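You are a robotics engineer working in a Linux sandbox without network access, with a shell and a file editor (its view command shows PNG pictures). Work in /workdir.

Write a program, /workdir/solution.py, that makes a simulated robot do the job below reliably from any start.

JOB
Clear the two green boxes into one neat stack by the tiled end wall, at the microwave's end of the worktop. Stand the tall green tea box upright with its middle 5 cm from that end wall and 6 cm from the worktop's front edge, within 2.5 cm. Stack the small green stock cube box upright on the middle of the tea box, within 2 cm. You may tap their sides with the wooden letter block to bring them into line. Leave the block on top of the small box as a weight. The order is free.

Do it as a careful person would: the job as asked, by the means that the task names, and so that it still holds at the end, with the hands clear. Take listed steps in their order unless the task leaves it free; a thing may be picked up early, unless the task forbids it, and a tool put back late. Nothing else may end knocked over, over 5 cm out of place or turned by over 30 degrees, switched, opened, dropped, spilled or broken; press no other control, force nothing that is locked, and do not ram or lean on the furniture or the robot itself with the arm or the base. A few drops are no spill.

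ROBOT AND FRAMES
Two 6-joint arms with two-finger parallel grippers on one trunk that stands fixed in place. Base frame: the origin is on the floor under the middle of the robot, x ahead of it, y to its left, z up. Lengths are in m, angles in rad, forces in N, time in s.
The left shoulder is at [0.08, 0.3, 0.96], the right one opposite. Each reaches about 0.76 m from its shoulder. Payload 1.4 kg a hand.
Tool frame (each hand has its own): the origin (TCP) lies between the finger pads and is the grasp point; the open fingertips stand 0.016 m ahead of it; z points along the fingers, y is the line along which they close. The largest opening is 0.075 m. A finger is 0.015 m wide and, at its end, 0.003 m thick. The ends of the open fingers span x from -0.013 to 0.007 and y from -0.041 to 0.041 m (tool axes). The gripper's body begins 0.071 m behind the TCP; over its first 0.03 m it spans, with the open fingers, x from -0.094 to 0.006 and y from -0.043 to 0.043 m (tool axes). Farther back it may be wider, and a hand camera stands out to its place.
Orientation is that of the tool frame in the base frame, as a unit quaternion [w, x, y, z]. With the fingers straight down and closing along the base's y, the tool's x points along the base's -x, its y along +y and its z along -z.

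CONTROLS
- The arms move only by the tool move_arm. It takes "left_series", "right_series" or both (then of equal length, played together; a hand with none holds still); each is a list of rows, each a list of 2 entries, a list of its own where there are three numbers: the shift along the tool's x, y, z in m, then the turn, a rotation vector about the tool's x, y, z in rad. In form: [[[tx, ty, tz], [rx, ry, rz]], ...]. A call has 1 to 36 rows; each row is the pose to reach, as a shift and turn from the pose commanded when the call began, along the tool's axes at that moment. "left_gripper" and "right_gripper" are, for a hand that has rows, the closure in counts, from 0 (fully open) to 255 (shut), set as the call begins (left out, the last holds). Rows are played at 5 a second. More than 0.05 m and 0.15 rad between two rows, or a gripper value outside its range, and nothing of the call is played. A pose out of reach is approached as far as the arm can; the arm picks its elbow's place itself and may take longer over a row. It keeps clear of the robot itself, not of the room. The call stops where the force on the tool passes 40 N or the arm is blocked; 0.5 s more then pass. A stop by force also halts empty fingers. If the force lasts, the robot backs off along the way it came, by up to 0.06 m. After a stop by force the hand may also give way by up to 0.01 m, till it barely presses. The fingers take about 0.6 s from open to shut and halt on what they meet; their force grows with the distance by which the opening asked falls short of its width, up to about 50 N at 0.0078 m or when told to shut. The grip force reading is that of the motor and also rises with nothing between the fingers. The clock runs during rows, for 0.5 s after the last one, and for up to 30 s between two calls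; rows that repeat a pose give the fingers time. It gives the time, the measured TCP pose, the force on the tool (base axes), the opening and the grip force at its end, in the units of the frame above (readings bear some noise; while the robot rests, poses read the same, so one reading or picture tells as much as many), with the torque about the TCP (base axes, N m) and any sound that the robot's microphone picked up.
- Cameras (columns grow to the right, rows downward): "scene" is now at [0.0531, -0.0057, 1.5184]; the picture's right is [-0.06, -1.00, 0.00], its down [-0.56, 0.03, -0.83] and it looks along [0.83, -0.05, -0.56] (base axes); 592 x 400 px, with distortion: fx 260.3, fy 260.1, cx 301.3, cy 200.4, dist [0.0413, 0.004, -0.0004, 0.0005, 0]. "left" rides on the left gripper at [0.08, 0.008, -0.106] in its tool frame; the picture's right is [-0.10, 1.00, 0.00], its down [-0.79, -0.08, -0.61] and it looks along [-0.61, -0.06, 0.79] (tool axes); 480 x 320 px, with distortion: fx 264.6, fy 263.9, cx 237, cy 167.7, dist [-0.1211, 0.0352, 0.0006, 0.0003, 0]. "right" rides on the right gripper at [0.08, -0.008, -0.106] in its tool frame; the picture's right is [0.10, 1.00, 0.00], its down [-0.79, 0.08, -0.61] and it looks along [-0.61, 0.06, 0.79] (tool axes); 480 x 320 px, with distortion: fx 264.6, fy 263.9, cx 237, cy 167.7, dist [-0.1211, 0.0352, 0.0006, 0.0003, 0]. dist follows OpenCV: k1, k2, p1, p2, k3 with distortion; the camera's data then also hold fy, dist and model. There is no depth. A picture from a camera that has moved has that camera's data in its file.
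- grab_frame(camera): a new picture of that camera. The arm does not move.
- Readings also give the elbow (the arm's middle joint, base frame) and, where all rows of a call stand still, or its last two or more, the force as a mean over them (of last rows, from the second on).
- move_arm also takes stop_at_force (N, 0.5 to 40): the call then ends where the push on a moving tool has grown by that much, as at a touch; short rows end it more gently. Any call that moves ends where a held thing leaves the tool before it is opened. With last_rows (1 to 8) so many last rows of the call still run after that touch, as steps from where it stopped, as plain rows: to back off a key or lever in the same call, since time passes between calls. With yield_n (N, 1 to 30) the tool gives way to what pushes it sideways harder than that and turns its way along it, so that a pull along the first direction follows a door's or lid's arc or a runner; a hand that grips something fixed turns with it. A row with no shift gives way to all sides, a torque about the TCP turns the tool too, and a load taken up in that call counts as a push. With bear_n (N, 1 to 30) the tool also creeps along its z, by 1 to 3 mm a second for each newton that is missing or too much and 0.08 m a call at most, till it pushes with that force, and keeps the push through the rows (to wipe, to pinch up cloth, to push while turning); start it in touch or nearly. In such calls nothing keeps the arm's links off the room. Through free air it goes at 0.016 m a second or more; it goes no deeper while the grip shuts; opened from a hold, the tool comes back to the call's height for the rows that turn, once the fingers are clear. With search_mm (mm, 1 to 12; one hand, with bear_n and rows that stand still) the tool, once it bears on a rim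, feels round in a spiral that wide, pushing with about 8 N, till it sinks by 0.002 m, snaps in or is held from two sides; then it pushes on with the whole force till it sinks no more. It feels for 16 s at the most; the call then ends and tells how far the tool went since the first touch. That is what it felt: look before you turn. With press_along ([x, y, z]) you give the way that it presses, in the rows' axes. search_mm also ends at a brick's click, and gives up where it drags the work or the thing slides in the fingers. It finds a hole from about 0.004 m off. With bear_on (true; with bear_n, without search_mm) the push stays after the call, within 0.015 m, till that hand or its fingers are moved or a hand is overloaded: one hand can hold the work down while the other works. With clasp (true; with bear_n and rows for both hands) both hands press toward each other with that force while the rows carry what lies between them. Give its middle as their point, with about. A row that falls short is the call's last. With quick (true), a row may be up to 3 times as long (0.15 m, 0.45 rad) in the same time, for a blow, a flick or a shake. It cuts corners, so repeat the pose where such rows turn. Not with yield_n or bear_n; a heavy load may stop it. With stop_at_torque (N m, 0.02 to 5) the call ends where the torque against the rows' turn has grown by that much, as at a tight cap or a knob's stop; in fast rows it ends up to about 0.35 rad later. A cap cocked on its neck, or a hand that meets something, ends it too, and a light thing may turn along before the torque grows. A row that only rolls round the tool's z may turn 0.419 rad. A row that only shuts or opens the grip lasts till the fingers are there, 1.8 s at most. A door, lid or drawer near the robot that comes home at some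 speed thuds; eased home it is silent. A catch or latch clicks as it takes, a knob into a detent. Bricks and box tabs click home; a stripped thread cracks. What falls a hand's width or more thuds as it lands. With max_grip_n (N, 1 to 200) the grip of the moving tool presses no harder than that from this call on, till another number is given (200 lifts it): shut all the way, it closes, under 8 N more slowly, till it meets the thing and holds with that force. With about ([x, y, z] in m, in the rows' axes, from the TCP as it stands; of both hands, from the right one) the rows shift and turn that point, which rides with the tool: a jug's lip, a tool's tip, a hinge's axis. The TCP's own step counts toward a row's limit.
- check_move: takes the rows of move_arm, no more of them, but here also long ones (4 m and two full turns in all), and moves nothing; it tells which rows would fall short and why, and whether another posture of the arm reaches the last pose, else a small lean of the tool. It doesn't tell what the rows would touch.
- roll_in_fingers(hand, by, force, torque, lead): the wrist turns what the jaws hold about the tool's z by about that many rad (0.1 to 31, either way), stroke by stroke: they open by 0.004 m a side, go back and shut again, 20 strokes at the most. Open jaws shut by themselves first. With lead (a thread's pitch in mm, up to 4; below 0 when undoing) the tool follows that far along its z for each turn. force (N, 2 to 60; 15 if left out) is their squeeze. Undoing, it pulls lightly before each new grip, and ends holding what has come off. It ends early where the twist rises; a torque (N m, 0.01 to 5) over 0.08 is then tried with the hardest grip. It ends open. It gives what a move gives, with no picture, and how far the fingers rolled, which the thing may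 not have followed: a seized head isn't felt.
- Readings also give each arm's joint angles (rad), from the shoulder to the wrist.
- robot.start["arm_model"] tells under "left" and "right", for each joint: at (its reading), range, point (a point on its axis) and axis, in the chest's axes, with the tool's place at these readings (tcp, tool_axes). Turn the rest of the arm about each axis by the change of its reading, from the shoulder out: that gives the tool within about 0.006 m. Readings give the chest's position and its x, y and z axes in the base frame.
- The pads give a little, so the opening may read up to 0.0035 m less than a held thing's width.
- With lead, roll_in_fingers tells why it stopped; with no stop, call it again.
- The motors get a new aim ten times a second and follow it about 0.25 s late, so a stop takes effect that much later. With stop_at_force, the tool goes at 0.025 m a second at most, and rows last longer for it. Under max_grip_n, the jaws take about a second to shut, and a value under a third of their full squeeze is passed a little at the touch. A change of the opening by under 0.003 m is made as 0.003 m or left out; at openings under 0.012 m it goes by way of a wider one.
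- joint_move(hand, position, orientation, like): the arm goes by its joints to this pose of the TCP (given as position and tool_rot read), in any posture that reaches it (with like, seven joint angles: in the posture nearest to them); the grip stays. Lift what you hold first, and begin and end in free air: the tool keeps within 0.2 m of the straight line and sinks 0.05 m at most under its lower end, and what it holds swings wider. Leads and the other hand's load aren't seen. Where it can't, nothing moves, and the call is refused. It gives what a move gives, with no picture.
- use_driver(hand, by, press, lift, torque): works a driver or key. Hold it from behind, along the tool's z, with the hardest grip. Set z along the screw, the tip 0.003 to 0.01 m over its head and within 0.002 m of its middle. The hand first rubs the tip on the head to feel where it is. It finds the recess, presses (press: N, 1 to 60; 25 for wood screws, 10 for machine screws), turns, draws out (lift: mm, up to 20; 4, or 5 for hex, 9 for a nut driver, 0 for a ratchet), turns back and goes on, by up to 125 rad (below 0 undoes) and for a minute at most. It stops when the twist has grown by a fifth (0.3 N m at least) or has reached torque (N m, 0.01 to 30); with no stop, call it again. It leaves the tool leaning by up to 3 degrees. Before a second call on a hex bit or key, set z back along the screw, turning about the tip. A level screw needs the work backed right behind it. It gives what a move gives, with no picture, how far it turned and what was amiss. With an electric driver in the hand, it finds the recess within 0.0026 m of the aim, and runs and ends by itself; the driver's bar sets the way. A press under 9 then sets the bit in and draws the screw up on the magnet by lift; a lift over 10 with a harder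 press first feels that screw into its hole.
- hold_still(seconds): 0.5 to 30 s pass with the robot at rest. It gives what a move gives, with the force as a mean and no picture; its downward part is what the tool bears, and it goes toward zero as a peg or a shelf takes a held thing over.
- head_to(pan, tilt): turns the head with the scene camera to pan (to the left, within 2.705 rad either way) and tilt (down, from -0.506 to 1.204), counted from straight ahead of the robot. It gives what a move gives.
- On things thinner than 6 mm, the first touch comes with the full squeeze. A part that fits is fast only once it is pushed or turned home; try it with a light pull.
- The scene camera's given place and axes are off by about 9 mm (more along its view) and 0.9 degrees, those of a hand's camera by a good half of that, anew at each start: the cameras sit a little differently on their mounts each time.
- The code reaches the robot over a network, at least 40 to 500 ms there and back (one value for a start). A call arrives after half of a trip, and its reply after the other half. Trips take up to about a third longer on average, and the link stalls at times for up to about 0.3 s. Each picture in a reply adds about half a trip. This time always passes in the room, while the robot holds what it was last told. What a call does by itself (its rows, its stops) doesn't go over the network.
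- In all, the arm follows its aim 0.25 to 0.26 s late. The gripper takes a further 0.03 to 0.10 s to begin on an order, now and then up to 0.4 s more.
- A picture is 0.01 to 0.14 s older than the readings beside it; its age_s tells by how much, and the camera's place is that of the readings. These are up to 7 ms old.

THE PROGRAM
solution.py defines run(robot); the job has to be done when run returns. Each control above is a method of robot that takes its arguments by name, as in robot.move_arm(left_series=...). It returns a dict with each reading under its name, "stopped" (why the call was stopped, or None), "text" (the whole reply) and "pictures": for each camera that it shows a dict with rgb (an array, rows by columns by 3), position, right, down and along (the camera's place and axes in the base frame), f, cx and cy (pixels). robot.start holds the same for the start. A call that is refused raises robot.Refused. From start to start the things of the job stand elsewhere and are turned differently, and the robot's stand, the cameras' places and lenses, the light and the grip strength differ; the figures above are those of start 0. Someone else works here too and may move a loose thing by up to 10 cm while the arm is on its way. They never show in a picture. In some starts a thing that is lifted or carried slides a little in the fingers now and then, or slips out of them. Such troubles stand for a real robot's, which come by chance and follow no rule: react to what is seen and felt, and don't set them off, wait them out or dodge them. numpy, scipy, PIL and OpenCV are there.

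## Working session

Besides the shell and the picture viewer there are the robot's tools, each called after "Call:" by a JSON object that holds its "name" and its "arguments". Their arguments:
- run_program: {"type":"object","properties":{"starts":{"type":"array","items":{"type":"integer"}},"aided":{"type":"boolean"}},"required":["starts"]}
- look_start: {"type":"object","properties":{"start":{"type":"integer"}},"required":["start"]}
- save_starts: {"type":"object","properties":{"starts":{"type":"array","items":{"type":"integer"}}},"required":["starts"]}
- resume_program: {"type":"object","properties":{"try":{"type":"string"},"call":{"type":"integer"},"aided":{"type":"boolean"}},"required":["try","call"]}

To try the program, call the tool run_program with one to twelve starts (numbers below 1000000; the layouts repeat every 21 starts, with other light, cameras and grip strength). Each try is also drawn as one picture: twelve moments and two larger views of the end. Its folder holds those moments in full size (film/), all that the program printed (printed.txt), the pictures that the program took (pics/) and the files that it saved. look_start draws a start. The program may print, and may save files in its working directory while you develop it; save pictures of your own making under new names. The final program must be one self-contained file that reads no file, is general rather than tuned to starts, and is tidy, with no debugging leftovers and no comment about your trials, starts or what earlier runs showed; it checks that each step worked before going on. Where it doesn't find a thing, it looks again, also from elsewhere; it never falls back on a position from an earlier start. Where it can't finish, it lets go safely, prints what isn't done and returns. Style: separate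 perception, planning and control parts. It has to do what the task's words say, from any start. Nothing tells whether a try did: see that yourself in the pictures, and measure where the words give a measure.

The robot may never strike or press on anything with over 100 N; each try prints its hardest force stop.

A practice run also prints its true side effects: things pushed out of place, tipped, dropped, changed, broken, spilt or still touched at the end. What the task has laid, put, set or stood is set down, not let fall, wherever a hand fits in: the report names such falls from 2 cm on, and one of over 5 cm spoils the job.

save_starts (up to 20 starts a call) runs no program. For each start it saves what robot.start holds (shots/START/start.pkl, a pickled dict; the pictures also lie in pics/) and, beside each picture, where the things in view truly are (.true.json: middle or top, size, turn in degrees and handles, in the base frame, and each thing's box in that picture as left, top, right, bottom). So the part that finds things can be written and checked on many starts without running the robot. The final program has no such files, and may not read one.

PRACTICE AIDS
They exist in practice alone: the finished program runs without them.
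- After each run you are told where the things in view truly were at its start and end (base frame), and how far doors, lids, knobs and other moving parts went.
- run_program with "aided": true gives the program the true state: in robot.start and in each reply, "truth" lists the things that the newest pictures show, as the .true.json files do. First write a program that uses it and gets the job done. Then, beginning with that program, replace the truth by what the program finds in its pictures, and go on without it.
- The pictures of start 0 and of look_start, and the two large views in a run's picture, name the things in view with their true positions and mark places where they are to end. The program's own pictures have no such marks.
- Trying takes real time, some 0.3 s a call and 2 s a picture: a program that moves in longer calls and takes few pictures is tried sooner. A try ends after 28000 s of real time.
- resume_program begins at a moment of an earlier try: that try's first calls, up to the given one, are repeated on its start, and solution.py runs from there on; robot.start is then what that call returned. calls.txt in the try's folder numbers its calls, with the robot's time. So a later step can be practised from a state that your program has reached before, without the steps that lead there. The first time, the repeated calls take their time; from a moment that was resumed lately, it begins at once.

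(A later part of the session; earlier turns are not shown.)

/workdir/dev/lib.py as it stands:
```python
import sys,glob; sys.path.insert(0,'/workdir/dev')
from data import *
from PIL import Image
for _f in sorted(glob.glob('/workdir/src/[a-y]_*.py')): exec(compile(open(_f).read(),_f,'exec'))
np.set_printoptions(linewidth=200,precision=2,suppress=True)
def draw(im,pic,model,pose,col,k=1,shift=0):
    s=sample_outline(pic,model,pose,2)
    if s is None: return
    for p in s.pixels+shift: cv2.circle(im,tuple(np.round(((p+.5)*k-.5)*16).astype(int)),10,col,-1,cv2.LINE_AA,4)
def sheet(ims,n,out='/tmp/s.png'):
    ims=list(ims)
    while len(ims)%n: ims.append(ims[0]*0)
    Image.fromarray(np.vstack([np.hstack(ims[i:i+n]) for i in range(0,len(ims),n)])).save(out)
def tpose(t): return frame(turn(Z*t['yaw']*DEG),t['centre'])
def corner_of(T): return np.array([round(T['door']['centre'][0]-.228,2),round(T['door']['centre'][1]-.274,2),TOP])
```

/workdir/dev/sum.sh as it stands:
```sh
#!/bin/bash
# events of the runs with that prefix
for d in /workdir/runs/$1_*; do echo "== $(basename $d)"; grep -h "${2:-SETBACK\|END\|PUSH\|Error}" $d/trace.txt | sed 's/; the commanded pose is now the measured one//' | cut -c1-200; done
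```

Call:
{"name": "run_program", "arguments": {"starts": [5,7,3,13,14,15,16,18,19,20], "aided": true}}

```text
start 5: the program ran to its end; ended at 412 s after 253 calls; force stops 0; side effects: none; picture: runs/013_start5/film.png
truly, at the start (base frame, m): box of peppermint tea middle [0.658, 0.073, 0.975], turned 98.0 degrees; worktop over the washer top [0.831, 0.154, 0.91], turned -180.0 degrees; box of stock cubes middle [0.567, -0.33, 0.94], turned -180.0 degrees; letter block a middle [0.626, -0.095, 0.93], turned -164.0 degrees; washing machine power button middle [0.478, 0.314, 0.787], slid to -0.0 (shut 0.0, open 0.003); washing machine start button middle [0.478, 0.279, 0.745], slid to -0.0 (shut 0.0, open 0.003); washing machine programme dial middle [0.471, 0.521, 0.765], turned to 0.0 degrees (shut 0.0, open 240.0); stop button middle [0.732, -0.459, 0.953], slid to -0.0 (shut 0.0, open 0.002); door middle [0.748, -0.266, 1.043], turned to 0.0 degrees (shut 0.0, open 100.0); start button middle [0.732, -0.503, 0.953], slid to -0.0 (shut 0.0, open 0.002); time dial middle [0.723, -0.481, 1.048], turned to 0.0 degrees (shut 0.0, open 330.0); back door thumb-turn middle [0.45, -0.71, 0.95], turned to 90.0 degrees (shut 90.0, open 0.0); back door handle middle [0.411, -0.692, 1.07], turned to -0.0 degrees (shut 0.0, open 40.0); washing machine detergent drawer middle [0.544, 0.693, 0.757], slid to 0.0 (shut 0.0, open 0.16)
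truly, at the end (base frame, m): box of peppermint tea middle [0.587, -0.484, 0.975], turned 165.0 degrees; worktop over the washer top [0.831, 0.154, 0.91], turned -180.0 degrees; box of stock cubes middle [0.582, -0.483, 1.07], turned 165.0 degrees; letter block a middle [0.58, -0.482, 1.12], turned 169.0 degrees; washing machine power button middle [0.478, 0.314, 0.787], slid to -0.0 (shut 0.0, open 0.003); washing machine start button middle [0.478, 0.279, 0.745], slid to -0.0 (shut 0.0, open 0.003); back door handle middle [0.411, -0.692, 1.07], turned to -0.0 degrees (shut 0.0, open 40.0); back door thumb-turn middle [0.45, -0.71, 0.95], turned to 90.0 degrees (shut 90.0, open 0.0); stop button middle [0.732, -0.459, 0.953], slid to -0.0 (shut 0.0, open 0.002); time dial middle [0.723, -0.481, 1.048], turned to 0.0 degrees (shut 0.0, open 330.0); door middle [0.748, -0.266, 1.043], turned to 0.0 degrees (shut 0.0, open 100.0)
truly, parts that move: washing machine power button slides from 0 (shut) to 3 (open) mm: -0 at the start, -0 to -0 on the way, -0 at the end; washing machine start button slides from 0 (shut) to 3 (open) mm: -0 at the start, -0 to -0 on the way, -0 at the end; washing machine programme dial turns from 0 (shut) to 240 (open) degrees: 0 at the start, 0 to 0 on the way, 0 at the end; stop button slides from 0 (shut) to 2 (open) mm: -0 at the start, -0 to -0 on the way, -0 at the end; door turns from 0 (shut) to 100 (open) degrees: 0 at the start, 0 to 0 on the way, 0 at the end; start button slides from 0 (shut) to 2 (open) mm: -0 at the start, -0 to -0 on the way, -0 at the end; time dial turns from 0 (shut) to 330 (open) degrees: 0 at the start, 0 to 0 on the way, 0 at the end; back door thumb-turn turns from 90 (shut) to 0 (open) degrees: 90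 at the start, 90 to 90 on the way, 90 at the end
Done: the stack stands, with the block on top.

start 7: the program ran to its end; ended at 384 s after 273 calls; force stops 0; side effects: none; picture: runs/013_start7/film.png
truly, at the start (base frame, m): box of peppermint tea middle [0.637, 0.097, 0.975], turned -86.0 degrees; box of stock cubes middle [0.604, -0.274, 0.94], turned -180.0 degrees; letter block a middle [0.602, -0.111, 0.93], turned 2.0 degrees; washing machine power button middle [0.478, 0.314, 0.787], slid to -0.0 (shut 0.0, open 0.003); washing machine start button middle [0.478, 0.279, 0.745], slid to -0.0 (shut 0.0, open 0.003); washing machine programme dial middle [0.471, 0.521, 0.765], turned to 0.0 degrees (shut 0.0, open 240.0); stop button middle [0.732, -0.459, 0.953], slid to -0.0 (shut 0.0, open 0.002); door middle [0.748, -0.266, 1.043], turned to 0.0 degrees (shut 0.0, open 100.0); start button middle [0.732, -0.503, 0.953], slid to -0.0 (shut 0.0, open 0.002); time dial middle [0.723, -0.481, 1.048], turned to 0.0 degrees (shut 0.0, open 330.0); washing machine detergent drawer middle [0.544, 0.693, 0.757], slid to 0.0 (shut 0.0, open 0.16); back door handle middle [0.411, -0.692, 1.07], turned to -0.0 degrees (shut 0.0, open 40.0)
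truly, at the end (base frame, m): box of peppermint tea middle [0.582, -0.486, 0.975], turned -14.0 degrees; worktop over the washer top [0.831, 0.154, 0.91], turned -180.0 degrees; box of stock cubes middle [0.579, -0.485, 1.07], turned 166.0 degrees; letter block a middle [0.58, -0.485, 1.12], turned -11.0 degrees; washing machine power button middle [0.478, 0.314, 0.787], slid to -0.0 (shut 0.0, open 0.003); washing machine start button middle [0.478, 0.279, 0.745], slid to -0.0 (shut 0.0, open 0.003); back door handle middle [0.411, -0.692, 1.07], turned to -0.0 degrees (shut 0.0, open 40.0); back door thumb-turn middle [0.45, -0.71, 0.95], turned to 90.0 degrees (shut 90.0, open 0.0); stop button middle [0.732, -0.459, 0.953], slid to -0.0 (shut 0.0, open 0.002)
truly, parts that move: washing machine power button slides from 0 (shut) to 3 (open) mm: -0 at the start, -0 to -0 on the way, -0 at the end; washing machine start button slides from 0 (shut) to 3 (open) mm: -0 at the start, -0 to -0 on the way, -0 at the end; washing machine programme dial turns from 0 (shut) to 240 (open) degrees: 0 at the start, 0 to 0 on the way, 0 at the end; stop button slides from 0 (shut) to 2 (open) mm: -0 at the start, -0 to -0 on the way, -0 at the end; door turns from 0 (shut) to 100 (open) degrees: 0 at the start, 0 to 0 on the way, 0 at the end; start button slides from 0 (shut) to 2 (open) mm: -0 at the start, -0 to -0 on the way, -0 at the end; time dial turns from 0 (shut) to 330 (open) degrees: 0 at the start, 0 to 0 on the way, 0 at the end; washing machine detergent drawer slides from 0 (shut) to 160 (open) mm: 0 at the start, 0 to 0 on the way, 0 at the end
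Setback: the stock cube box is not where it was
Setback: the letter block has slid in the fingers
Done: the stack stands, with the block on top.

start 3: the program ran to its end; ended at 231 s after 184 calls; force stops 0; side effects: none; picture: runs/013_start3/film.png
truly, at the start (base frame, m): box of peppermint tea middle [0.608, 0.115, 0.975], turned 9.0 degrees; worktop over the washer top [0.781, 0.204, 0.91], turned -180.0 degrees; box of stock cubes middle [0.584, -0.312, 0.94], turned -180.0 degrees; letter block a middle [0.541, -0.047, 0.93], turned -81.0 degrees; washing machine power button middle [0.428, 0.364, 0.787], slid to -0.0 (shut 0.0, open 0.003); washing machine start button middle [0.428, 0.329, 0.745], slid to -0.0 (shut 0.0, open 0.003); washing machine programme dial middle [0.421, 0.571, 0.765], turned to 0.0 degrees (shut 0.0, open 240.0); time dial middle [0.673, -0.431, 1.048], turned to 0.0 degrees (shut 0.0, open 330.0); door middle [0.698, -0.216, 1.043], turned to 0.0 degrees (shut 0.0, open 100.0); back door handle middle [0.361, -0.642, 1.07], turned to -0.0 degrees (shut 0.0, open 40.0)
truly, at the end (base frame, m): box of peppermint tea middle [0.533, -0.433, 0.975], turned -15.0 degrees; worktop over the washer top [0.781, 0.204, 0.91], turned -180.0 degrees; box of stock cubes middle [0.529, -0.434, 1.07], turned 167.0 degrees; letter block a middle [0.522, -0.435, 1.12], turned -101.0 degrees; washing machine power button middle [0.428, 0.364, 0.787], slid to -0.0 (shut 0.0, open 0.003); washing machine start button middle [0.428, 0.329, 0.745], slid to -0.0 (shut 0.0, open 0.003); washing machine programme dial middle [0.421, 0.571, 0.765], turned to 0.0 degrees (shut 0.0, open 240.0); back door handle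 middle [0.361, -0.642, 1.07], turned to -0.0 degrees (shut 0.0, open 40.0); back door thumb-turn middle [0.4, -0.66, 0.95], turned to 90.0 degrees (shut 90.0, open 0.0); stop button middle [0.682, -0.409, 0.953], slid to -0.0 (shut 0.0, open 0.002); time dial middle [0.673, -0.431, 1.048], turned to 0.0 degrees (shut 0.0, open 330.0); start button middle [0.682, -0.453, 0.953], slid to -0.0 (shut 0.0, open 0.002); door middle [0.698, -0.216, 1.043], turned to 0.0 degrees (shut 0.0, open 100.0)
truly, parts that move: washing machine power button slides from 0 (shut) to 3 (open) mm: -0 at the start, -0 to -0 on the way, -0 at the end; washing machine start button slides from 0 (shut) to 3 (open) mm: -0 at the start, -0 to -0 on the way, -0 at the end; washing machine programme dial turns from 0 (shut) to 240 (open) degrees: 0 at the start, 0 to 0 on the way, 0 at the end; time dial turns from 0 (shut) to 330 (open) degrees: 0 at the start, 0 to 0 on the way, 0 at the end; door turns from 0 (shut) to 100 (open) degrees: 0 at the start, 0 to 0 on the way, 0 at the end; back door handle turns from 0 (shut) to 40 (open) degrees: -0 at the start, -0 to -0 on the way, -0 at the end; back door thumb-turn turns from 90 (shut) to 0 (open) degrees: 90 at the start, 90 to 90 on the way, 90 at the end; stop button slides from 0 (shut) to 2 (open) mm: -0 at the start, -0 to -0 on the way, -0 at the end
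Done: the stack stands, with the block on top.

start 13: the program ran to its end; ended at 385 s after 245 calls; force stops 0; side effects: none; picture: runs/013_start13/film.png
truly, at the start (base frame, m): box of peppermint tea middle [0.62, 0.052, 0.975], turned -83.0 degrees; worktop over the washer top [0.781, 0.154, 0.91], turned -180.0 degrees; box of stock cubes middle [0.55, -0.255, 0.94], turned -180.0 degrees; letter block a middle [0.561, -0.128, 0.93], turned 115.0 degrees; washing machine power button middle [0.428, 0.314, 0.787], slid to -0.0 (shut 0.0, open 0.003); washing machine start button middle [0.428, 0.279, 0.745], slid to -0.0 (shut 0.0, open 0.003); washing machine programme dial middle [0.421, 0.521, 0.765], turned to 0.0 degrees (shut 0.0, open 240.0); door middle [0.698, -0.266, 1.043], turned to 0.0 degrees (shut 0.0, open 100.0); time dial middle [0.673, -0.481, 1.048], turned to 0.0 degrees (shut 0.0, open 330.0); washing machine detergent drawer middle [0.494, 0.693, 0.757], slid to 0.0 (shut 0.0, open 0.16); back door handle middle [0.361, -0.692, 1.07], turned to -0.0 degrees (shut 0.0, open 40.0)
truly, at the end (base frame, m): box of peppermint tea middle [0.538, -0.485, 0.975], turned -15.0 degrees; worktop over the washer top [0.781, 0.154, 0.91], turned -180.0 degrees; box of stock cubes middle [0.534, -0.484, 1.07], turned 166.0 degrees; letter block a middle [0.527, -0.482, 1.12], turned 79.0 degrees; washing machine power button middle [0.428, 0.314, 0.787], slid to -0.0 (shut 0.0, open 0.003); washing machine start button middle [0.428, 0.279, 0.745], slid to -0.0 (shut 0.0, open 0.003); washing machine programme dial middle [0.421, 0.521, 0.765], turned to 0.0 degrees (shut 0.0, open 240.0); back door handle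 middle [0.361, -0.692, 1.07], turned to -0.0 degrees (shut 0.0, open 40.0); back door thumb-turn middle [0.4, -0.71, 0.95], turned to 90.0 degrees (shut 90.0, open 0.0); stop button middle [0.682, -0.459, 0.953], slid to -0.0 (shut 0.0, open 0.002); time dial middle [0.673, -0.481, 1.048], turned to 0.0 degrees (shut 0.0, open 330.0); door middle [0.698, -0.266, 1.043], turned to 0.0 degrees (shut 0.0, open 100.0); start button middle [0.682, -0.503, 0.953], slid to -0.0 (shut 0.0, open 0.002)
truly, parts that move: washing machine power button slides from 0 (shut) to 3 (open) mm: -0 at the start, -0 to -0 on the way, -0 at the end; washing machine start button slides from 0 (shut) to 3 (open) mm: -0 at the start, -0 to -0 on the way, -0 at the end; washing machine programme dial turns from 0 (shut) to 240 (open) degrees: 0 at the start, 0 to 0 on the way, 0 at the end; door turns from 0 (shut) to 100 (open) degrees: 0 at the start, 0 to 0 on the way, 0 at the end; time dial turns from 0 (shut) to 330 (open) degrees: 0 at the start, 0 to 0 on the way, 0 at the end; washing machine detergent drawer slides from 0 (shut) to 160 (open) mm: 0 at the start, 0 to 0 on the way, 0 at the end; back door handle turns from 0 (shut) to 40 (open) degrees: -0 at the start, -0 to -0 on the way, -0 at the end; back door thumb-turn turns from 90 (shut) to 0 (open) degrees: 90 at the start, 90 to 90 on the way, 90 at the end
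Done: the stack stands, with the block on top.

start 14: the program ran to its end; ended at 302 s after 243 calls; force stops 0; side effects: none; picture: runs/013_start14/film.png
truly, at the start (base frame, m): box of peppermint tea middle [0.666, 0.125, 0.975], turned -90.0 degrees; letter block a middle [0.636, -0.105, 0.93], turned -75.0 degrees; washing machine power button middle [0.478, 0.314, 0.787], slid to -0.0 (shut 0.0, open 0.003); washing machine start button middle [0.478, 0.279, 0.745], slid to -0.0 (shut 0.0, open 0.003); washing machine programme dial middle [0.471, 0.521, 0.765], turned to 0.0 degrees (shut 0.0, open 240.0); stop button middle [0.732, -0.459, 0.953], slid to -0.0 (shut 0.0, open 0.002); door middle [0.748, -0.266, 1.043], turned to 0.0 degrees (shut 0.0, open 100.0); start button middle [0.732, -0.503, 0.953], slid to -0.0 (shut 0.0, open 0.002); time dial middle [0.723, -0.481, 1.048], turned to 0.0 degrees (shut 0.0, open 330.0); back door handle middle [0.411, -0.692, 1.07], turned to -0.0 degrees (shut 0.0, open 40.0); washing machine detergent drawer middle [0.544, 0.693, 0.757], slid to 0.0 (shut 0.0, open 0.16)
truly, at the end (base frame, m): box of peppermint tea middle [0.586, -0.486, 0.975], turned -16.0 degrees; worktop over the washer top [0.831, 0.154, 0.91], turned -180.0 degrees; box of stock cubes middle [0.585, -0.489, 1.07], turned 164.0 degrees; letter block a middle [0.577, -0.487, 1.12], turned -104.0 degrees; washing machine power button middle [0.478, 0.314, 0.787], slid to -0.0 (shut 0.0, open 0.003); washing machine start button middle [0.478, 0.279, 0.745], slid to -0.0 (shut 0.0, open 0.003); back door handle middle [0.411, -0.692, 1.07], turned to -0.0 degrees (shut 0.0, open 40.0); back door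 thumb-turn middle [0.45, -0.71, 0.95], turned to 90.0 degrees (shut 90.0, open 0.0)
truly, parts that move: washing machine power button slides from 0 (shut) to 3 (open) mm: -0 at the start, -0 to -0 on the way, -0 at the end; washing machine start button slides from 0 (shut) to 3 (open) mm: -0 at the start, -0 to -0 on the way, -0 at the end; washing machine programme dial turns from 0 (shut) to 240 (open) degrees: 0 at the start, 0 to 0 on the way, 0 at the end; stop button slides from 0 (shut) to 2 (open) mm: -0 at the start, -0 to -0 on the way, -0 at the end; door turns from 0 (shut) to 100 (open) degrees: 0 at the start, 0 to 0 on the way, 0 at the end; start button slides from 0 (shut) to 2 (open) mm: -0 at the start, -0 to -0 on the way, -0 at the end; time dial turns from 0 (shut) to 330 (open) degrees: 0 at the start, 0 to 0 on the way, 0 at the end; back door handle turns from 0 (shut) to 40 (open) degrees: -0 at the start, -0 to -0 on the way, -0 at the end
Setback: the stock cube box has moved
Done: the stack stands, with the block on top.

start 15: the program ran to its end; ended at 293 s after 229 calls; force stops 0; side effects: none; picture: runs/013_start15/film.png
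truly, at the start (base frame, m): box of peppermint tea middle [0.636, 0.004, 0.975], turned 87.0 degrees; worktop over the washer top [0.831, 0.154, 0.91], turned -180.0 degrees; box of stock cubes middle [0.639, -0.313, 0.94], turned -180.0 degrees; letter block a middle [0.588, -0.113, 0.93], turned -40.0 degrees; washing machine power button middle [0.478, 0.314, 0.787], slid to -0.0 (shut 0.0, open 0.003); washing machine start button middle [0.478, 0.279, 0.745], slid to -0.0 (shut 0.0, open 0.003); washing machine programme dial middle [0.471, 0.521, 0.765], turned to 0.0 degrees (shut 0.0, open 240.0); stop button middle [0.732, -0.459, 0.953], slid to -0.0 (shut 0.0, open 0.002); door middle [0.748, -0.266, 1.043], turned to 0.0 degrees (shut 0.0, open 100.0); start button middle [0.732, -0.503, 0.953], slid to -0.0 (shut 0.0, open 0.002); time dial middle [0.723, -0.481, 1.048], turned to 0.0 degrees (shut 0.0, open 330.0); back door handle middle [0.411, -0.692, 1.07], turned to -0.0 degrees (shut 0.0, open 40.0); washing machine detergent drawer middle [0.544, 0.693, 0.757], slid to 0.0 (shut 0.0, open 0.16)
truly, at the end (base frame, m): box of peppermint tea middle [0.584, -0.484, 0.975], turned 163.0 degrees; worktop over the washer top [0.831, 0.154, 0.91], turned -180.0 degrees; box of stock cubes middle [0.585, -0.484, 1.07], turned 164.0 degrees; letter block a middle [0.585, -0.482, 1.12], turned -103.0 degrees; washing machine power button middle [0.478, 0.314, 0.787], slid to -0.0 (shut 0.0, open 0.003); washing machine start button middle [0.478, 0.279, 0.745], slid to -0.0 (shut 0.0, open 0.003); back door handle middle [0.411, -0.692, 1.07], turned to -0.0 degrees (shut 0.0, open 40.0); back door thumb-turn middle [0.45, -0.71, 0.95], turned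 to 90.0 degrees (shut 90.0, open 0.0); stop button middle [0.732, -0.459, 0.953], slid to -0.0 (shut 0.0, open 0.002); time dial middle [0.723, -0.481, 1.048], turned to 0.0 degrees (shut 0.0, open 330.0); door middle [0.748, -0.266, 1.043], turned to 0.0 degrees (shut 0.0, open 100.0)
truly, parts that move: washing machine power button slides from 0 (shut) to 3 (open) mm: -0 at the start, -0 to -0 on the way, -0 at the end; washing machine start button slides from 0 (shut) to 3 (open) mm: -0 at the start, -0 to -0 on the way, -0 at the end; washing machine programme dial turns from 0 (shut) to 240 (open) degrees: 0 at the start, 0 to 0 on the way, 0 at the end; stop button slides from 0 (shut) to 2 (open) mm: -0 at the start, -0 to -0 on the way, -0 at the end; door turns from 0 (shut) to 100 (open) degrees: 0 at the start, 0 to 0 on the way, 0 at the end; start button slides from 0 (shut) to 2 (open) mm: -0 at the start, -0 to -0 on the way, -0 at the end; time dial turns from 0 (shut) to 330 (open) degrees: 0 at the start, 0 to 0 on the way, 0 at the end; back door handle turns from 0 (shut) to 40 (open) degrees: -0 at the start, -0 to -0 on the way, -0 at the end
Setback: the tea box has slid in the fingers
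Done: the stack stands, with the block on top.

start 16: the program ran to its end; ended at 343 s after 259 calls; force stops 0; side effects: none; picture: runs/013_start16/film.png
truly, at the start (base frame, m): box of peppermint tea middle [0.659, 0.116, 0.975], turned 100.0 degrees; box of stock cubes middle [0.684, -0.277, 0.94], turned -180.0 degrees; letter block a middle [0.596, -0.183, 0.93], turned -27.0 degrees; washing machine power button middle [0.478, 0.314, 0.787], slid to -0.0 (shut 0.0, open 0.003); washing machine start button middle [0.478, 0.279, 0.745], slid to -0.0 (shut 0.0, open 0.003); washing machine programme dial middle [0.471, 0.521, 0.765], turned to 0.0 degrees (shut 0.0, open 240.0); stop button middle [0.732, -0.459, 0.953], slid to -0.0 (shut 0.0, open 0.002); door middle [0.748, -0.266, 1.043], turned to 0.0 degrees (shut 0.0, open 100.0); start button middle [0.732, -0.503, 0.953], slid to -0.0 (shut 0.0, open 0.002); time dial middle [0.723, -0.481, 1.048], turned to 0.0 degrees (shut 0.0, open 330.0); back door thumb-turn middle [0.45, -0.71, 0.95], turned to 90.0 degrees (shut 90.0, open 0.0); back door handle middle [0.411, -0.692, 1.07], turned to -0.0 degrees (shut 0.0, open 40.0); washing machine detergent drawer middle [0.544, 0.693, 0.757], slid to 0.0 (shut 0.0, open 0.16)
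truly, at the end (base frame, m): box of peppermint tea middle [0.58, -0.48, 0.975], turned 165.0 degrees; worktop over the washer top [0.831, 0.154, 0.91], turned -180.0 degrees; box of stock cubes middle [0.576, -0.48, 1.07], turned 166.0 degrees; letter block a middle [0.572, -0.48, 1.12], turned -11.0 degrees; washing machine power button middle [0.478, 0.314, 0.787], slid to -0.0 (shut 0.0, open 0.003); washing machine start button middle [0.478, 0.279, 0.745], slid to -0.0 (shut 0.0, open 0.003); back door handle middle [0.411, -0.692, 1.07], turned to -0.0 degrees (shut 0.0, open 40.0); back door thumb-turn middle [0.45, -0.71, 0.95], turned to 90.0 degrees (shut 90.0, open 0.0); stop button middle [0.732, -0.459, 0.953], slid to -0.0 (shut 0.0, open 0.002); time dial middle [0.723, -0.481, 1.048], turned to 0.0 degrees (shut 0.0, open 330.0)
truly, parts that move: washing machine power button slides from 0 (shut) to 3 (open) mm: -0 at the start, -0 to -0 on the way, -0 at the end; washing machine start button slides from 0 (shut) to 3 (open) mm: -0 at the start, -0 to -0 on the way, -0 at the end; washing machine programme dial turns from 0 (shut) to 240 (open) degrees: 0 at the start, 0 to 0 on the way, 0 at the end; stop button slides from 0 (shut) to 2 (open) mm: -0 at the start, -0 to -0 on the way, -0 at the end; door turns from 0 (shut) to 100 (open) degrees: 0 at the start, 0 to 0 on the way, 0 at the end; start button slides from 0 (shut) to 2 (open) mm: -0 at the start, -0 to -0 on the way, -0 at the end; time dial turns from 0 (shut) to 330 (open) degrees: 0 at the start, 0 to 0 on the way, 0 at the end; back door thumb-turn turns from 90 (shut) to 0 (open) degrees: 90 at the start, 90 to 90 on the way, 90 at the end
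Setback: the letter block has moved
Setback: the letter block is not where it was
Setback: the letter block is not where it was
Setback: the letter block is not where it was
Done: the stack stands, with the block on top.

start 18: the program ran to its end; ended at 213 s after 186 calls; force stops 0; side effects: none; picture: runs/013_start18/film.png
truly, at the start (base frame, m): box of peppermint tea middle [0.597, -0.014, 0.975], turned 8.0 degrees; worktop over the washer top [0.781, 0.154, 0.91], turned -180.0 degrees; box of stock cubes middle [0.501, -0.241, 0.94], turned -180.0 degrees; letter block a middle [0.564, -0.123, 0.93], turned 2.0 degrees; washing machine power button middle [0.428, 0.314, 0.787], slid to -0.0 (shut 0.0, open 0.003); washing machine start button middle [0.428, 0.279, 0.745], slid to -0.0 (shut 0.0, open 0.003); washing machine programme dial middle [0.421, 0.521, 0.765], turned to 0.0 degrees (shut 0.0, open 240.0); stop button middle [0.682, -0.459, 0.953], slid to -0.0 (shut 0.0, open 0.002); washing machine detergent drawer middle [0.494, 0.693, 0.757], slid to 0.0 (shut 0.0, open 0.16); door middle [0.698, -0.266, 1.043], turned to 0.0 degrees (shut 0.0, open 100.0); back door thumb-turn middle [0.4, -0.71, 0.95], turned to 90.0 degrees (shut 90.0, open 0.0); start button middle [0.682, -0.503, 0.953], slid to -0.0 (shut 0.0, open 0.002); back door handle middle [0.361, -0.692, 1.07], turned to -0.0 degrees (shut 0.0, open 40.0); time dial middle [0.673, -0.481, 1.048], turned to 0.0 degrees (shut 0.0, open 330.0)
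truly, at the end (base frame, m): box of peppermint tea middle [0.534, -0.48, 0.975], turned -15.0 degrees; worktop over the washer top [0.781, 0.154, 0.91], turned -180.0 degrees; box of stock cubes middle [0.532, -0.478, 1.07], turned 165.0 degrees; letter block a middle [0.532, -0.475, 1.12], turned -13.0 degrees; washing machine power button middle [0.428, 0.314, 0.787], slid to -0.0 (shut 0.0, open 0.003); washing machine start button middle [0.428, 0.279, 0.745], slid to -0.0 (shut 0.0, open 0.003); washing machine programme dial middle [0.421, 0.521, 0.765], turned to 0.0 degrees (shut 0.0, open 240.0); back door handle middle [0.361, -0.692, 1.07], turned to -0.0 degrees (shut 0.0, open 40.0); back door thumb-turn middle [0.4, -0.71, 0.95], turned to 90.0 degrees (shut 90.0, open 0.0); stop button middle [0.682, -0.459, 0.953], slid to -0.0 (shut 0.0, open 0.002); door middle [0.698, -0.266, 1.043], turned to 0.0 degrees (shut 0.0, open 100.0); time dial middle [0.673, -0.481, 1.048], turned to 0.0 degrees (shut 0.0, open 330.0); start button middle [0.682, -0.503, 0.953], slid to -0.0 (shut 0.0, open 0.002)
truly, parts that move: washing machine power button slides from 0 (shut) to 3 (open) mm: -0 at the start, -0 to -0 on the way, -0 at the end; washing machine start button slides from 0 (shut) to 3 (open) mm: -0 at the start, -0 to -0 on the way, -0 at the end; washing machine programme dial turns from 0 (shut) to 240 (open) degrees: 0 at the start, 0 to 0 on the way, 0 at the end; stop button slides from 0 (shut) to 2 (open) mm: -0 at the start, -0 to -0 on the way, -0 at the end; washing machine detergent drawer slides from 0 (shut) to 160 (open) mm: 0 at the start, 0 to 0 on the way, 0 at the end; door turns from 0 (shut) to 100 (open) degrees: 0 at the start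, 0 to 0 on the way, 0 at the end; back door thumb-turn turns from 90 (shut) to 0 (open) degrees: 90 at the start, 90 to 90 on the way, 90 at the end; start button slides from 0 (shut) to 2 (open) mm: -0 at the start, -0 to -0 on the way, -0 at the end
Done: the stack stands, with the block on top.

start 19: the program ran to its end; ended at 317 s after 260 calls; force stops 0; side effects: none; picture: runs/013_start19/film.png
truly, at the start (base frame, m): box of peppermint tea middle [0.632, 0.055, 0.975], turned -86.0 degrees; worktop over the washer top [0.831, 0.154, 0.91], turned -180.0 degrees; box of stock cubes middle [0.564, -0.35, 0.94], turned -180.0 degrees; letter block a middle [0.595, -0.081, 0.93], turned 51.0 degrees; washing machine power button middle [0.478, 0.314, 0.787], slid to -0.0 (shut 0.0, open 0.003); washing machine start button middle [0.478, 0.279, 0.745], slid to -0.0 (shut 0.0, open 0.003); washing machine programme dial middle [0.471, 0.521, 0.765], turned to 0.0 degrees (shut 0.0, open 240.0); stop button middle [0.732, -0.459, 0.953], slid to -0.0 (shut 0.0, open 0.002); door middle [0.748, -0.266, 1.043], turned to 0.0 degrees (shut 0.0, open 100.0); start button middle [0.732, -0.503, 0.953], slid to -0.0 (shut 0.0, open 0.002); time dial middle [0.723, -0.481, 1.048], turned to 0.0 degrees (shut 0.0, open 330.0); back door handle middle [0.411, -0.692, 1.07], turned to -0.0 degrees (shut 0.0, open 40.0); washing machine detergent drawer middle [0.544, 0.693, 0.757], slid to 0.0 (shut 0.0, open 0.16)
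truly, at the end (base frame, m): box of peppermint tea middle [0.581, -0.48, 0.975], turned -15.0 degrees; worktop over the washer top [0.831, 0.154, 0.91], turned -180.0 degrees; box of stock cubes middle [0.574, -0.478, 1.07], turned 165.0 degrees; letter block a middle [0.565, -0.478, 1.12], turned -13.0 degrees; washing machine power button middle [0.478, 0.314, 0.787], slid to -0.0 (shut 0.0, open 0.003); washing machine start button middle [0.478, 0.279, 0.745], slid to -0.0 (shut 0.0, open 0.003); back door handle middle [0.411, -0.692, 1.07], turned to -0.0 degrees (shut 0.0, open 40.0); back door thumb-turn middle [0.45, -0.71, 0.95], turned to 90.0 degrees (shut 90.0, open 0.0); stop button middle [0.732, -0.459, 0.953], slid to -0.0 (shut 0.0, open 0.002)
truly, parts that move: washing machine power button slides from 0 (shut) to 3 (open) mm: -0 at the start, -0 to -0 on the way, -0 at the end; washing machine start button slides from 0 (shut) to 3 (open) mm: -0 at the start, -0 to -0 on the way, -0 at the end; washing machine programme dial turns from 0 (shut) to 240 (open) degrees: 0 at the start, 0 to 0 on the way, 0 at the end; stop button slides from 0 (shut) to 2 (open) mm: -0 at the start, -0 to -0 on the way, -0 at the end; door turns from 0 (shut) to 100 (open) degrees: 0 at the start, 0 to 0 on the way, 0 at the end; start button slides from 0 (shut) to 2 (open) mm: -0 at the start, -0 to -0 on the way, -0 at the end; time dial turns from 0 (shut) to 330 (open) degrees: 0 at the start, 0 to 0 on the way, 0 at the end; back door handle turns from 0 (shut) to 40 (open) degrees: -0 at the start, -0 to -0 on the way, -0 at the end
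Setback: the stock cube box has moved
Setback: the tea box has moved
Done: the stack stands, with the block on top.

start 20: the program ran to its end; ended at 338 s after 256 calls; force stops 0; side effects: none; picture: runs/013_start20/film.png
truly, at the start (base frame, m): box of peppermint tea middle [0.615, 0.082, 0.975], turned -2.0 degrees; worktop over the washer top [0.831, 0.154, 0.91], turned -180.0 degrees; letter block a middle [0.579, -0.142, 0.93], turned -55.0 degrees; washing machine power button middle [0.478, 0.314, 0.787], slid to -0.0 (shut 0.0, open 0.003); washing machine start button middle [0.478, 0.279, 0.745], slid to -0.0 (shut 0.0, open 0.003); washing machine programme dial middle [0.471, 0.521, 0.765], turned to 0.0 degrees (shut 0.0, open 240.0); stop button middle [0.732, -0.459, 0.953], slid to -0.0 (shut 0.0, open 0.002); door middle [0.748, -0.266, 1.043], turned to 0.0 degrees (shut 0.0, open 100.0); start button middle [0.732, -0.503, 0.953], slid to -0.0 (shut 0.0, open 0.002); time dial middle [0.723, -0.481, 1.048], turned to 0.0 degrees (shut 0.0, open 330.0); back door thumb-turn middle [0.45, -0.71, 0.95], turned to 90.0 degrees (shut 90.0, open 0.0); back door handle middle [0.411, -0.692, 1.07], turned to -0.0 degrees (shut 0.0, open 40.0); washing machine detergent drawer middle [0.544, 0.693, 0.757], slid to 0.0 (shut 0.0, open 0.16)
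truly, at the end (base frame, m): box of peppermint tea middle [0.586, -0.484, 0.975], turned -14.0 degrees; worktop over the washer top [0.831, 0.154, 0.91], turned -180.0 degrees; box of stock cubes middle [0.585, -0.484, 1.07], turned 167.0 degrees; letter block a middle [0.582, -0.481, 1.12], turned -100.0 degrees; washing machine power button middle [0.478, 0.314, 0.787], slid to -0.0 (shut 0.0, open 0.003); washing machine start button middle [0.478, 0.279, 0.745], slid to -0.0 (shut 0.0, open 0.003); back door handle middle [0.411, -0.692, 1.07], turned to -0.0 degrees (shut 0.0, open 40.0); back door thumb-turn middle [0.45, -0.71, 0.95], turned to 90.0 degrees (shut 90.0, open 0.0); stop button middle [0.732, -0.459, 0.953], slid to -0.0 (shut 0.0, open 0.002); time dial middle [0.723, -0.481, 1.048], turned to 0.0 degrees (shut 0.0, open 330.0)
truly, parts that move: washing machine power button slides from 0 (shut) to 3 (open) mm: -0 at the start, -0 to -0 on the way, -0 at the end; washing machine start button slides from 0 (shut) to 3 (open) mm: -0 at the start, -0 to -0 on the way, -0 at the end; washing machine programme dial turns from 0 (shut) to 240 (open) degrees: 0 at the start, 0 to 0 on the way, 0 at the end; stop button slides from 0 (shut) to 2 (open) mm: -0 at the start, -0 to -0 on the way, -0 at the end; door turns from 0 (shut) to 100 (open) degrees: 0 at the start, 0 to 0 on the way, 0 at the end; start button slides from 0 (shut) to 2 (open) mm: -0 at the start, -0 to -0 on the way, -0 at the end; time dial turns from 0 (shut) to 330 (open) degrees: 0 at the start, 0 to 0 on the way, 0 at the end; back door thumb-turn turns from 90 (shut) to 0 (open) degrees: 90 at the start, 90 to 90 on the way, 90 at the end
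Setback: the letter block has slid in the fingers
Done: the stack stands, with the block on top.
```

```bash
cd /workdir
dev/sum.sh 013 'SETBACK\|PUSH\|Error' ; cp -r src /tmp/src_013
```

```text
== 013_start13
 61  96.2 PUSH tea left to [617 29] yaw 116 | te[620 52 975] y-83 t0 st[626 -291 940] y-180 t0 bl[633 -178 930] y90 t0
== 013_start14
  7  11.5 SETBACK the stock cube box has moved | te[666 125 975] y-90 t0 st[628 -366 940] y-180 t0 bl[636 -105 930] y-75 t0
 61  79.8 PUSH tea left to [695 55] yaw 140 | te[666 125 975] y-90 t0 st[678 -291 940] y-180 t0 bl[677 -174 930] y-89 t0
== 013_start15
 56  72.6 PUSH tea left to [636 -53] yaw 126 | te[636 4 975] y87 t0 st[683 -285 940] y-179 t0 bl[685 -174 930] y-89 t0
120 162.2 SETBACK the tea box has slid in the fingers | te[581 -483 975] y164 t0 st[683 -285 940] y-179 t0 bl[685 -174 930] y-89 t0
== 013_start16
  7  11.8 SETBACK the letter block has moved | te[659 116 975] y100 t0 st[684 -277 940] y-180 t0 bl[596 -183 930] y-27 t0
 14  22.9 SETBACK the letter block is not where it was | te[659 116 975] y100 t0 st[684 -277 940] y-180 t0 bl[596 -183 930] y-27 t0
 21  34.6 SETBACK the letter block is not where it was | te[659 116 975] y100 t0 st[684 -277 940] y-180 t0 bl[596 -183 930] y-27 t0
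 30  48.4 SETBACK the letter block is not where it was | te[659 116 975] y100 t0 st[684 -277 940] y-180 t0 bl[605 -279 930] y-30 t0
 66  97.7 PUSH tea left to [660 83] yaw 128 | te[659 116 975] y100 t0 st[684 -277 940] y-180 t0 bl[674 -166 930] y0 t0
== 013_start18
== 013_start19
  9  12.6 SETBACK the stock cube box has moved | te[632 55 975] y-86 t0 st[621 -356 940] y-179 t0 bl[595 -81 930] y51 t0
 62  79.1 PUSH tea left to [644 17] yaw 123 | te[632 55 975] y-86 t0 st[674 -287 940] y-179 t0 bl[678 -174 930] y1 t0
 65  84.4 SETBACK the tea box has moved | te[632 55 975] y-86 t0 st[674 -287 940] y-179 t0 bl[678 -174 930] y1 t0
 69  92.3 PUSH tea left to [639 17] yaw 123 | te[632 55 975] y-86 t0 st[674 -287 940] y-179 t0 bl[678 -174 930] y1 t0
== 013_start20
195 257.2 SETBACK the letter block has slid in the fingers | te[586 -484 975] y-14 t0 st[585 -483 1070] y167 t0 bl[597 -191 932] y-89 t7
== 013_start3
== 013_start5
 60  98.9 PUSH tea left to [664 29] yaw 128 | te[658 73 975] y98 t0 st[688 -293 940] y-179 t0 bl[682 -176 930] y-179 t0
== 013_start7
 20  26.4 SETBACK the stock cube box is not where it was | te[637 97 975] y-86 t0 st[640 -330 940] y177 t0 bl[602 -111 930] y2 t0
 77 110.5 PUSH tea left to [647 53] yaw 124 | te[637 97 975] y-86 t0 st[679 -294 940] y-180 t0 bl[679 -178 930] y0 t0
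222 310.9 SETBACK the letter block has slid in the fingers | te[582 -486 975] y-14 t0 st[579 -485 1070] y166 t0 bl[606 -199 930] y1 t1
```

View /workdir/runs/013_start16/film.png

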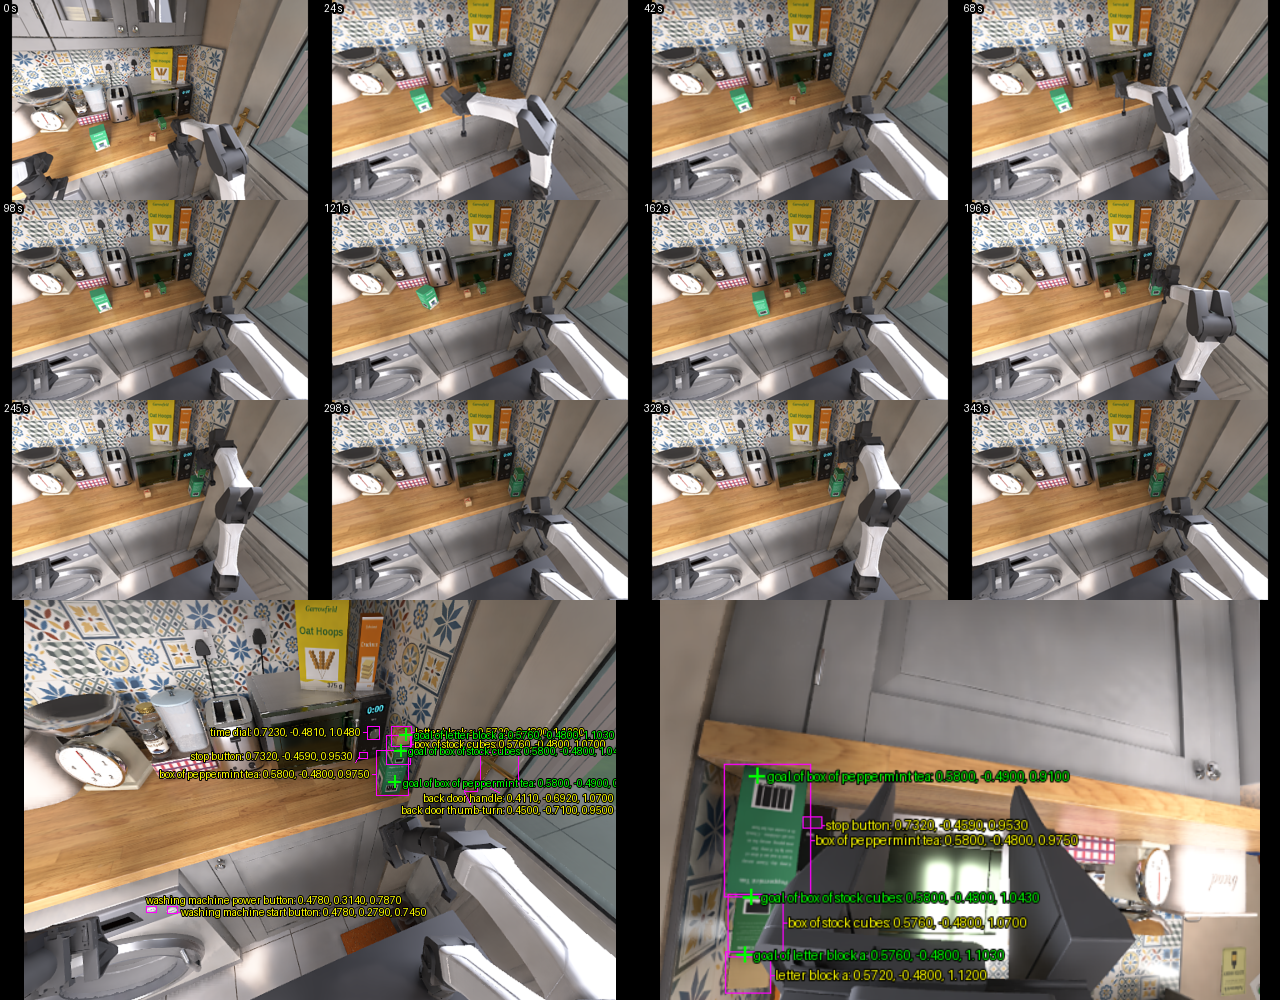

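```bash
cd /workdir && head -60 runs/013_start16/trace.txt | cut -c1-210; cat dev/vb.py
```

```text
  1   2.5     move l [310 330 960] err [-1 1 2] [1 -0 0] lead [1 1 0] F [1 -1 2]
  2   5.0     move r [310 -330 960] err [0 -2 2] [-1 -1 -0] lead [-0 -0 -0] F [3 -1 4]
  2   5.0  survey
  4   6.3   look#2 scene [] -> edge,wall | cor[-11 34]
  4   6.3   find tea
  4   6.3   look#2 scene ['tea'] -> edge,tea,wall | cor[-7 24] te[-11 15 -0] -1
  4   6.3   find stock
  4   6.3   look#2 scene ['stock'] -> edge,stock,tea,wall | cor[-9 23] te[-14 13 -0] -1 st[-9 19 0] -2
  4   6.3   find block
  4   6.3   look#2 scene ['block'] -> block,edge,stock,tea,wall | cor[-9 22] te[-14 13 -0] -1 st[-9 18 0] -2 bl[-11 17 -0] 1
  4   6.3 TRANSFER block right az-26 p52 to [671 -148 930] m3 | te[659 116 975] y100 t0 st[684 -277 940] y-180 t0 bl[596 -183 930] y-27 t0
  5   9.3     grip r 75 ->75.0 0.1
  6  11.8     move r [492 -120 974] err [-2 2 0] [1 0 0] lead [2 1 -2] F [-3 -2 -0]
  7  11.8   look#3 right ['block'] -> block,edge,wall | cor[-11 21] te[-16 12 -0] -1 st[-11 18 0] -2 bl[-30 2 0] -8
  7  11.8 SETBACK the letter block has moved | te[659 116 975] y100 t0 st[684 -277 940] y-180 t0 bl[596 -183 930] y-27 t0
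  7  11.8  withdraw
  8  15.7     move r [431 -92 1005] err [-2 2 -1] [1 1 1] lead [-2 -2 4] F [3 3 0]
  9  18.2     move r [310 -330 960] err [-1 -3 2] [-1 -0 -1] lead [-2 1 -2] F [2 0 2]
  9  18.2  survey
 10  18.2   look#4 scene ['tea', 'stock', 'block'] -> block,edge,stock,tea,wall | cor[-11 19] te[-16 12 -0] -1 st[-12 16 0] -2 bl[-13 16 0] 2
 10  18.2 TRANSFER block right az-25 p52 to [669 -151 930] m3 | te[659 116 975] y100 t0 st[684 -277 940] y-180 t0 bl[596 -183 930] y-27 t0
 11  20.4     grip r 75 ->75.0 0.1
 12  22.9     move r [489 -124 974] err [-0 3 -0] [1 0 1] lead [0 0 -1] F [-6 -7 -3]
 13  22.9   look#5 right ['block'] -> edge,wall | cor[-11 19] te[-16 12 -0] -1 st[-11 16 0] -2 bl[-13 16 0] 2
 14  22.9   look#6 right ['block'] -> edge | cor[-11 19] te[-16 12 -0] -1 st[-11 16 0] -2 bl[-13 16 0] 2
 14  22.9 SETBACK the letter block is not where it was | te[659 116 975] y100 t0 st[684 -277 940] y-180 t0 bl[596 -183 930] y-27 t0
 14  22.9  withdraw
 15  27.3     move r [426 -93 1005] err [-2 1 -1] [1 1 1] lead [-2 -1 3] F [-1 -4 -3]
 16  29.9     move r [310 -330 960] err [1 -2 2] [-1 -1 -0] lead [-4 1 -3] F [1 -1 2]
 16  29.9  survey
 17  29.9   look#7 scene ['tea', 'stock', 'block'] -> block,edge,stock,tea,wall | cor[-12 17] te[-16 11 -0] -1 st[-12 15 0] -2 bl[-13 15 0] 2
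 17  29.9 TRANSFER block right az-25 p52 to [668 -153 930] m3 | te[659 116 975] y100 t0 st[684 -277 940] y-180 t0 bl[596 -183 930] y-27 t0
 18  32.1     grip r 75 ->75.0 0.1
 19  34.6     move r [490 -125 974] err [-0 2 1] [1 0 1] lead [0 1 -2] F [-4 -3 -1]
 20  34.6   look#8 right ['block'] -> edge,tea | cor[-9 19] te[-12 12 -0] -1 st[-9 16 0] -2 bl[-10 16 0] 2
 21  34.6   look#9 right ['block'] -> edge,stock,tea,wall | cor[-7 18] te[-11 12 -0] -2 st[-7 15 -0] -0 bl[-9 15 0] 2
 21  34.6 SETBACK the letter block is not where it was | te[659 116 975] y100 t0 st[684 -277 940] y-180 t0 bl[596 -183 930] y-27 t0
 21  34.6  withdraw
 22  39.3     move r [413 -80 1010] err [-2 1 -3] [-0 1 1] lead [-0 -1 6] F [2 1 -0]
 23  41.8     move r [310 -330 960] err [0 -2 1] [-1 -0 -1] lead [-2 1 -3] F [-0 -1 1]
 23  41.8  survey
 24  41.8   look#10 scene ['tea', 'stock', 'block'] -> block,edge,stock,tea,wall | cor[-8 17] te[-11 12 -0] -2 st[-7 15 -0] -1 bl[-9 15 0] 2
 24  41.8 TRANSFER block right az-25 p52 to [672 -153 930] m3 | te[659 116 975] y100 t0 st[684 -277 940] y-180 t0 bl[596 -183 930] y-27 t0
 25  44.0     grip r 75 ->75.0 0.0
 26  46.6     move r [493 -125 974] err [-1 3 -0] [1 0 1] lead [1 0 -1] F [-5 -6 -3]
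 27  46.6   look#11 right ['block'] -> block,edge,stock | cor[-7 16] te[-10 12 -0] -2 st[-6 15 0] 0 bl[-8 15 0] 2
 28  48.4     move r [517 -133 962] err [3 -1 4] [-0 -1 -0] lead [2 0 -3] F [-6 -3 -1]
 29  48.4   look#12 right ['block'] -> edge | cor[-7 16] te[-10 12 -0] -2 st[-5 15 0] 0 bl[-17 111 0] 5
 30  48.4   look#13 right ['block'] -> edge,wall | cor[-7 16] te[-10 12 -0] -2 st[-5 15 0] 0 bl[-17 111 0] 5
 30  48.4 SETBACK the letter block is not where it was | te[659 116 975] y100 t0 st[684 -277 940] y-180 t0 bl[605 -279 930] y-30 t0
 30  48.4  withdraw
 31  52.8     move r [456 -105 1005] err [-0 2 -1] [1 0 1] lead [-3 -2 4] F [3 2 0]
 32  55.4     move r [310 -330 960] err [-0 -3 1] [-1 -0 -1] lead [-2 2 -1] F [-0 2 -1]
 32  55.4  survey
 33  55.4   look#14 scene ['tea', 'stock', 'block'] -> block,edge,stock,tea | cor[-7 17] te[-10 12 -0] -1 st[-5 15 0] -0 bl[-8 16 0] 2
 33  55.4 TRANSFER block right az-28 p52 to [673 -153 930] m3 | te[659 116 975] y100 t0 st[684 -277 940] y-180 t0 bl[605 -279 930] y-30 t0
 34  57.6     grip r 75 ->75.0 0.1
 35  60.0     move r [506 -214 974] err [2 3 0] [1 0 1] lead [-1 1 -1] F [-5 -4 -3]
 36  60.0   look#15 right ['block'] -> block,edge,stock,wall | cor[-7 14] te[-10 11 -0] -2 st[-5 13 0] 0 bl[-7 14 0] 1
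 37  61.7     move r [529 -227 963] err [3 -3 3] [-0 -1 -0] lead [2 0 -2] F [-3 -1 -1]
import sys; sys.path.insert(0,'/workdir/dev')
from rp import *
import lib
def verbose(run,i):
    l=looks(run)[i]; w=world_of(l); v=w.view(l['cam'],l['data']); a=overlay(v,l['data']['rgb'].copy(),1)
    F=lib.fit_outlines
    def f(e,t): r=F(e,t); print('  fit',[(x.name,x.shift) for x in t],'sur %.0f'%r.surprise,{k:round(s,2) for k,s in r.support.items()}); return r
    lib.fit_outlines=f; print(run,i,v.learn(l['acts'][0][1])); lib.fit_outlines=F
    return [a,overlay(v,l['data']['rgb'].copy(),1)]
if __name__=='__main__':
    A=sys.argv[1:]; sheet(sum([verbose(A[k],int(A[k+1])) for k in range(0,len(A),2)],[]),2)
```

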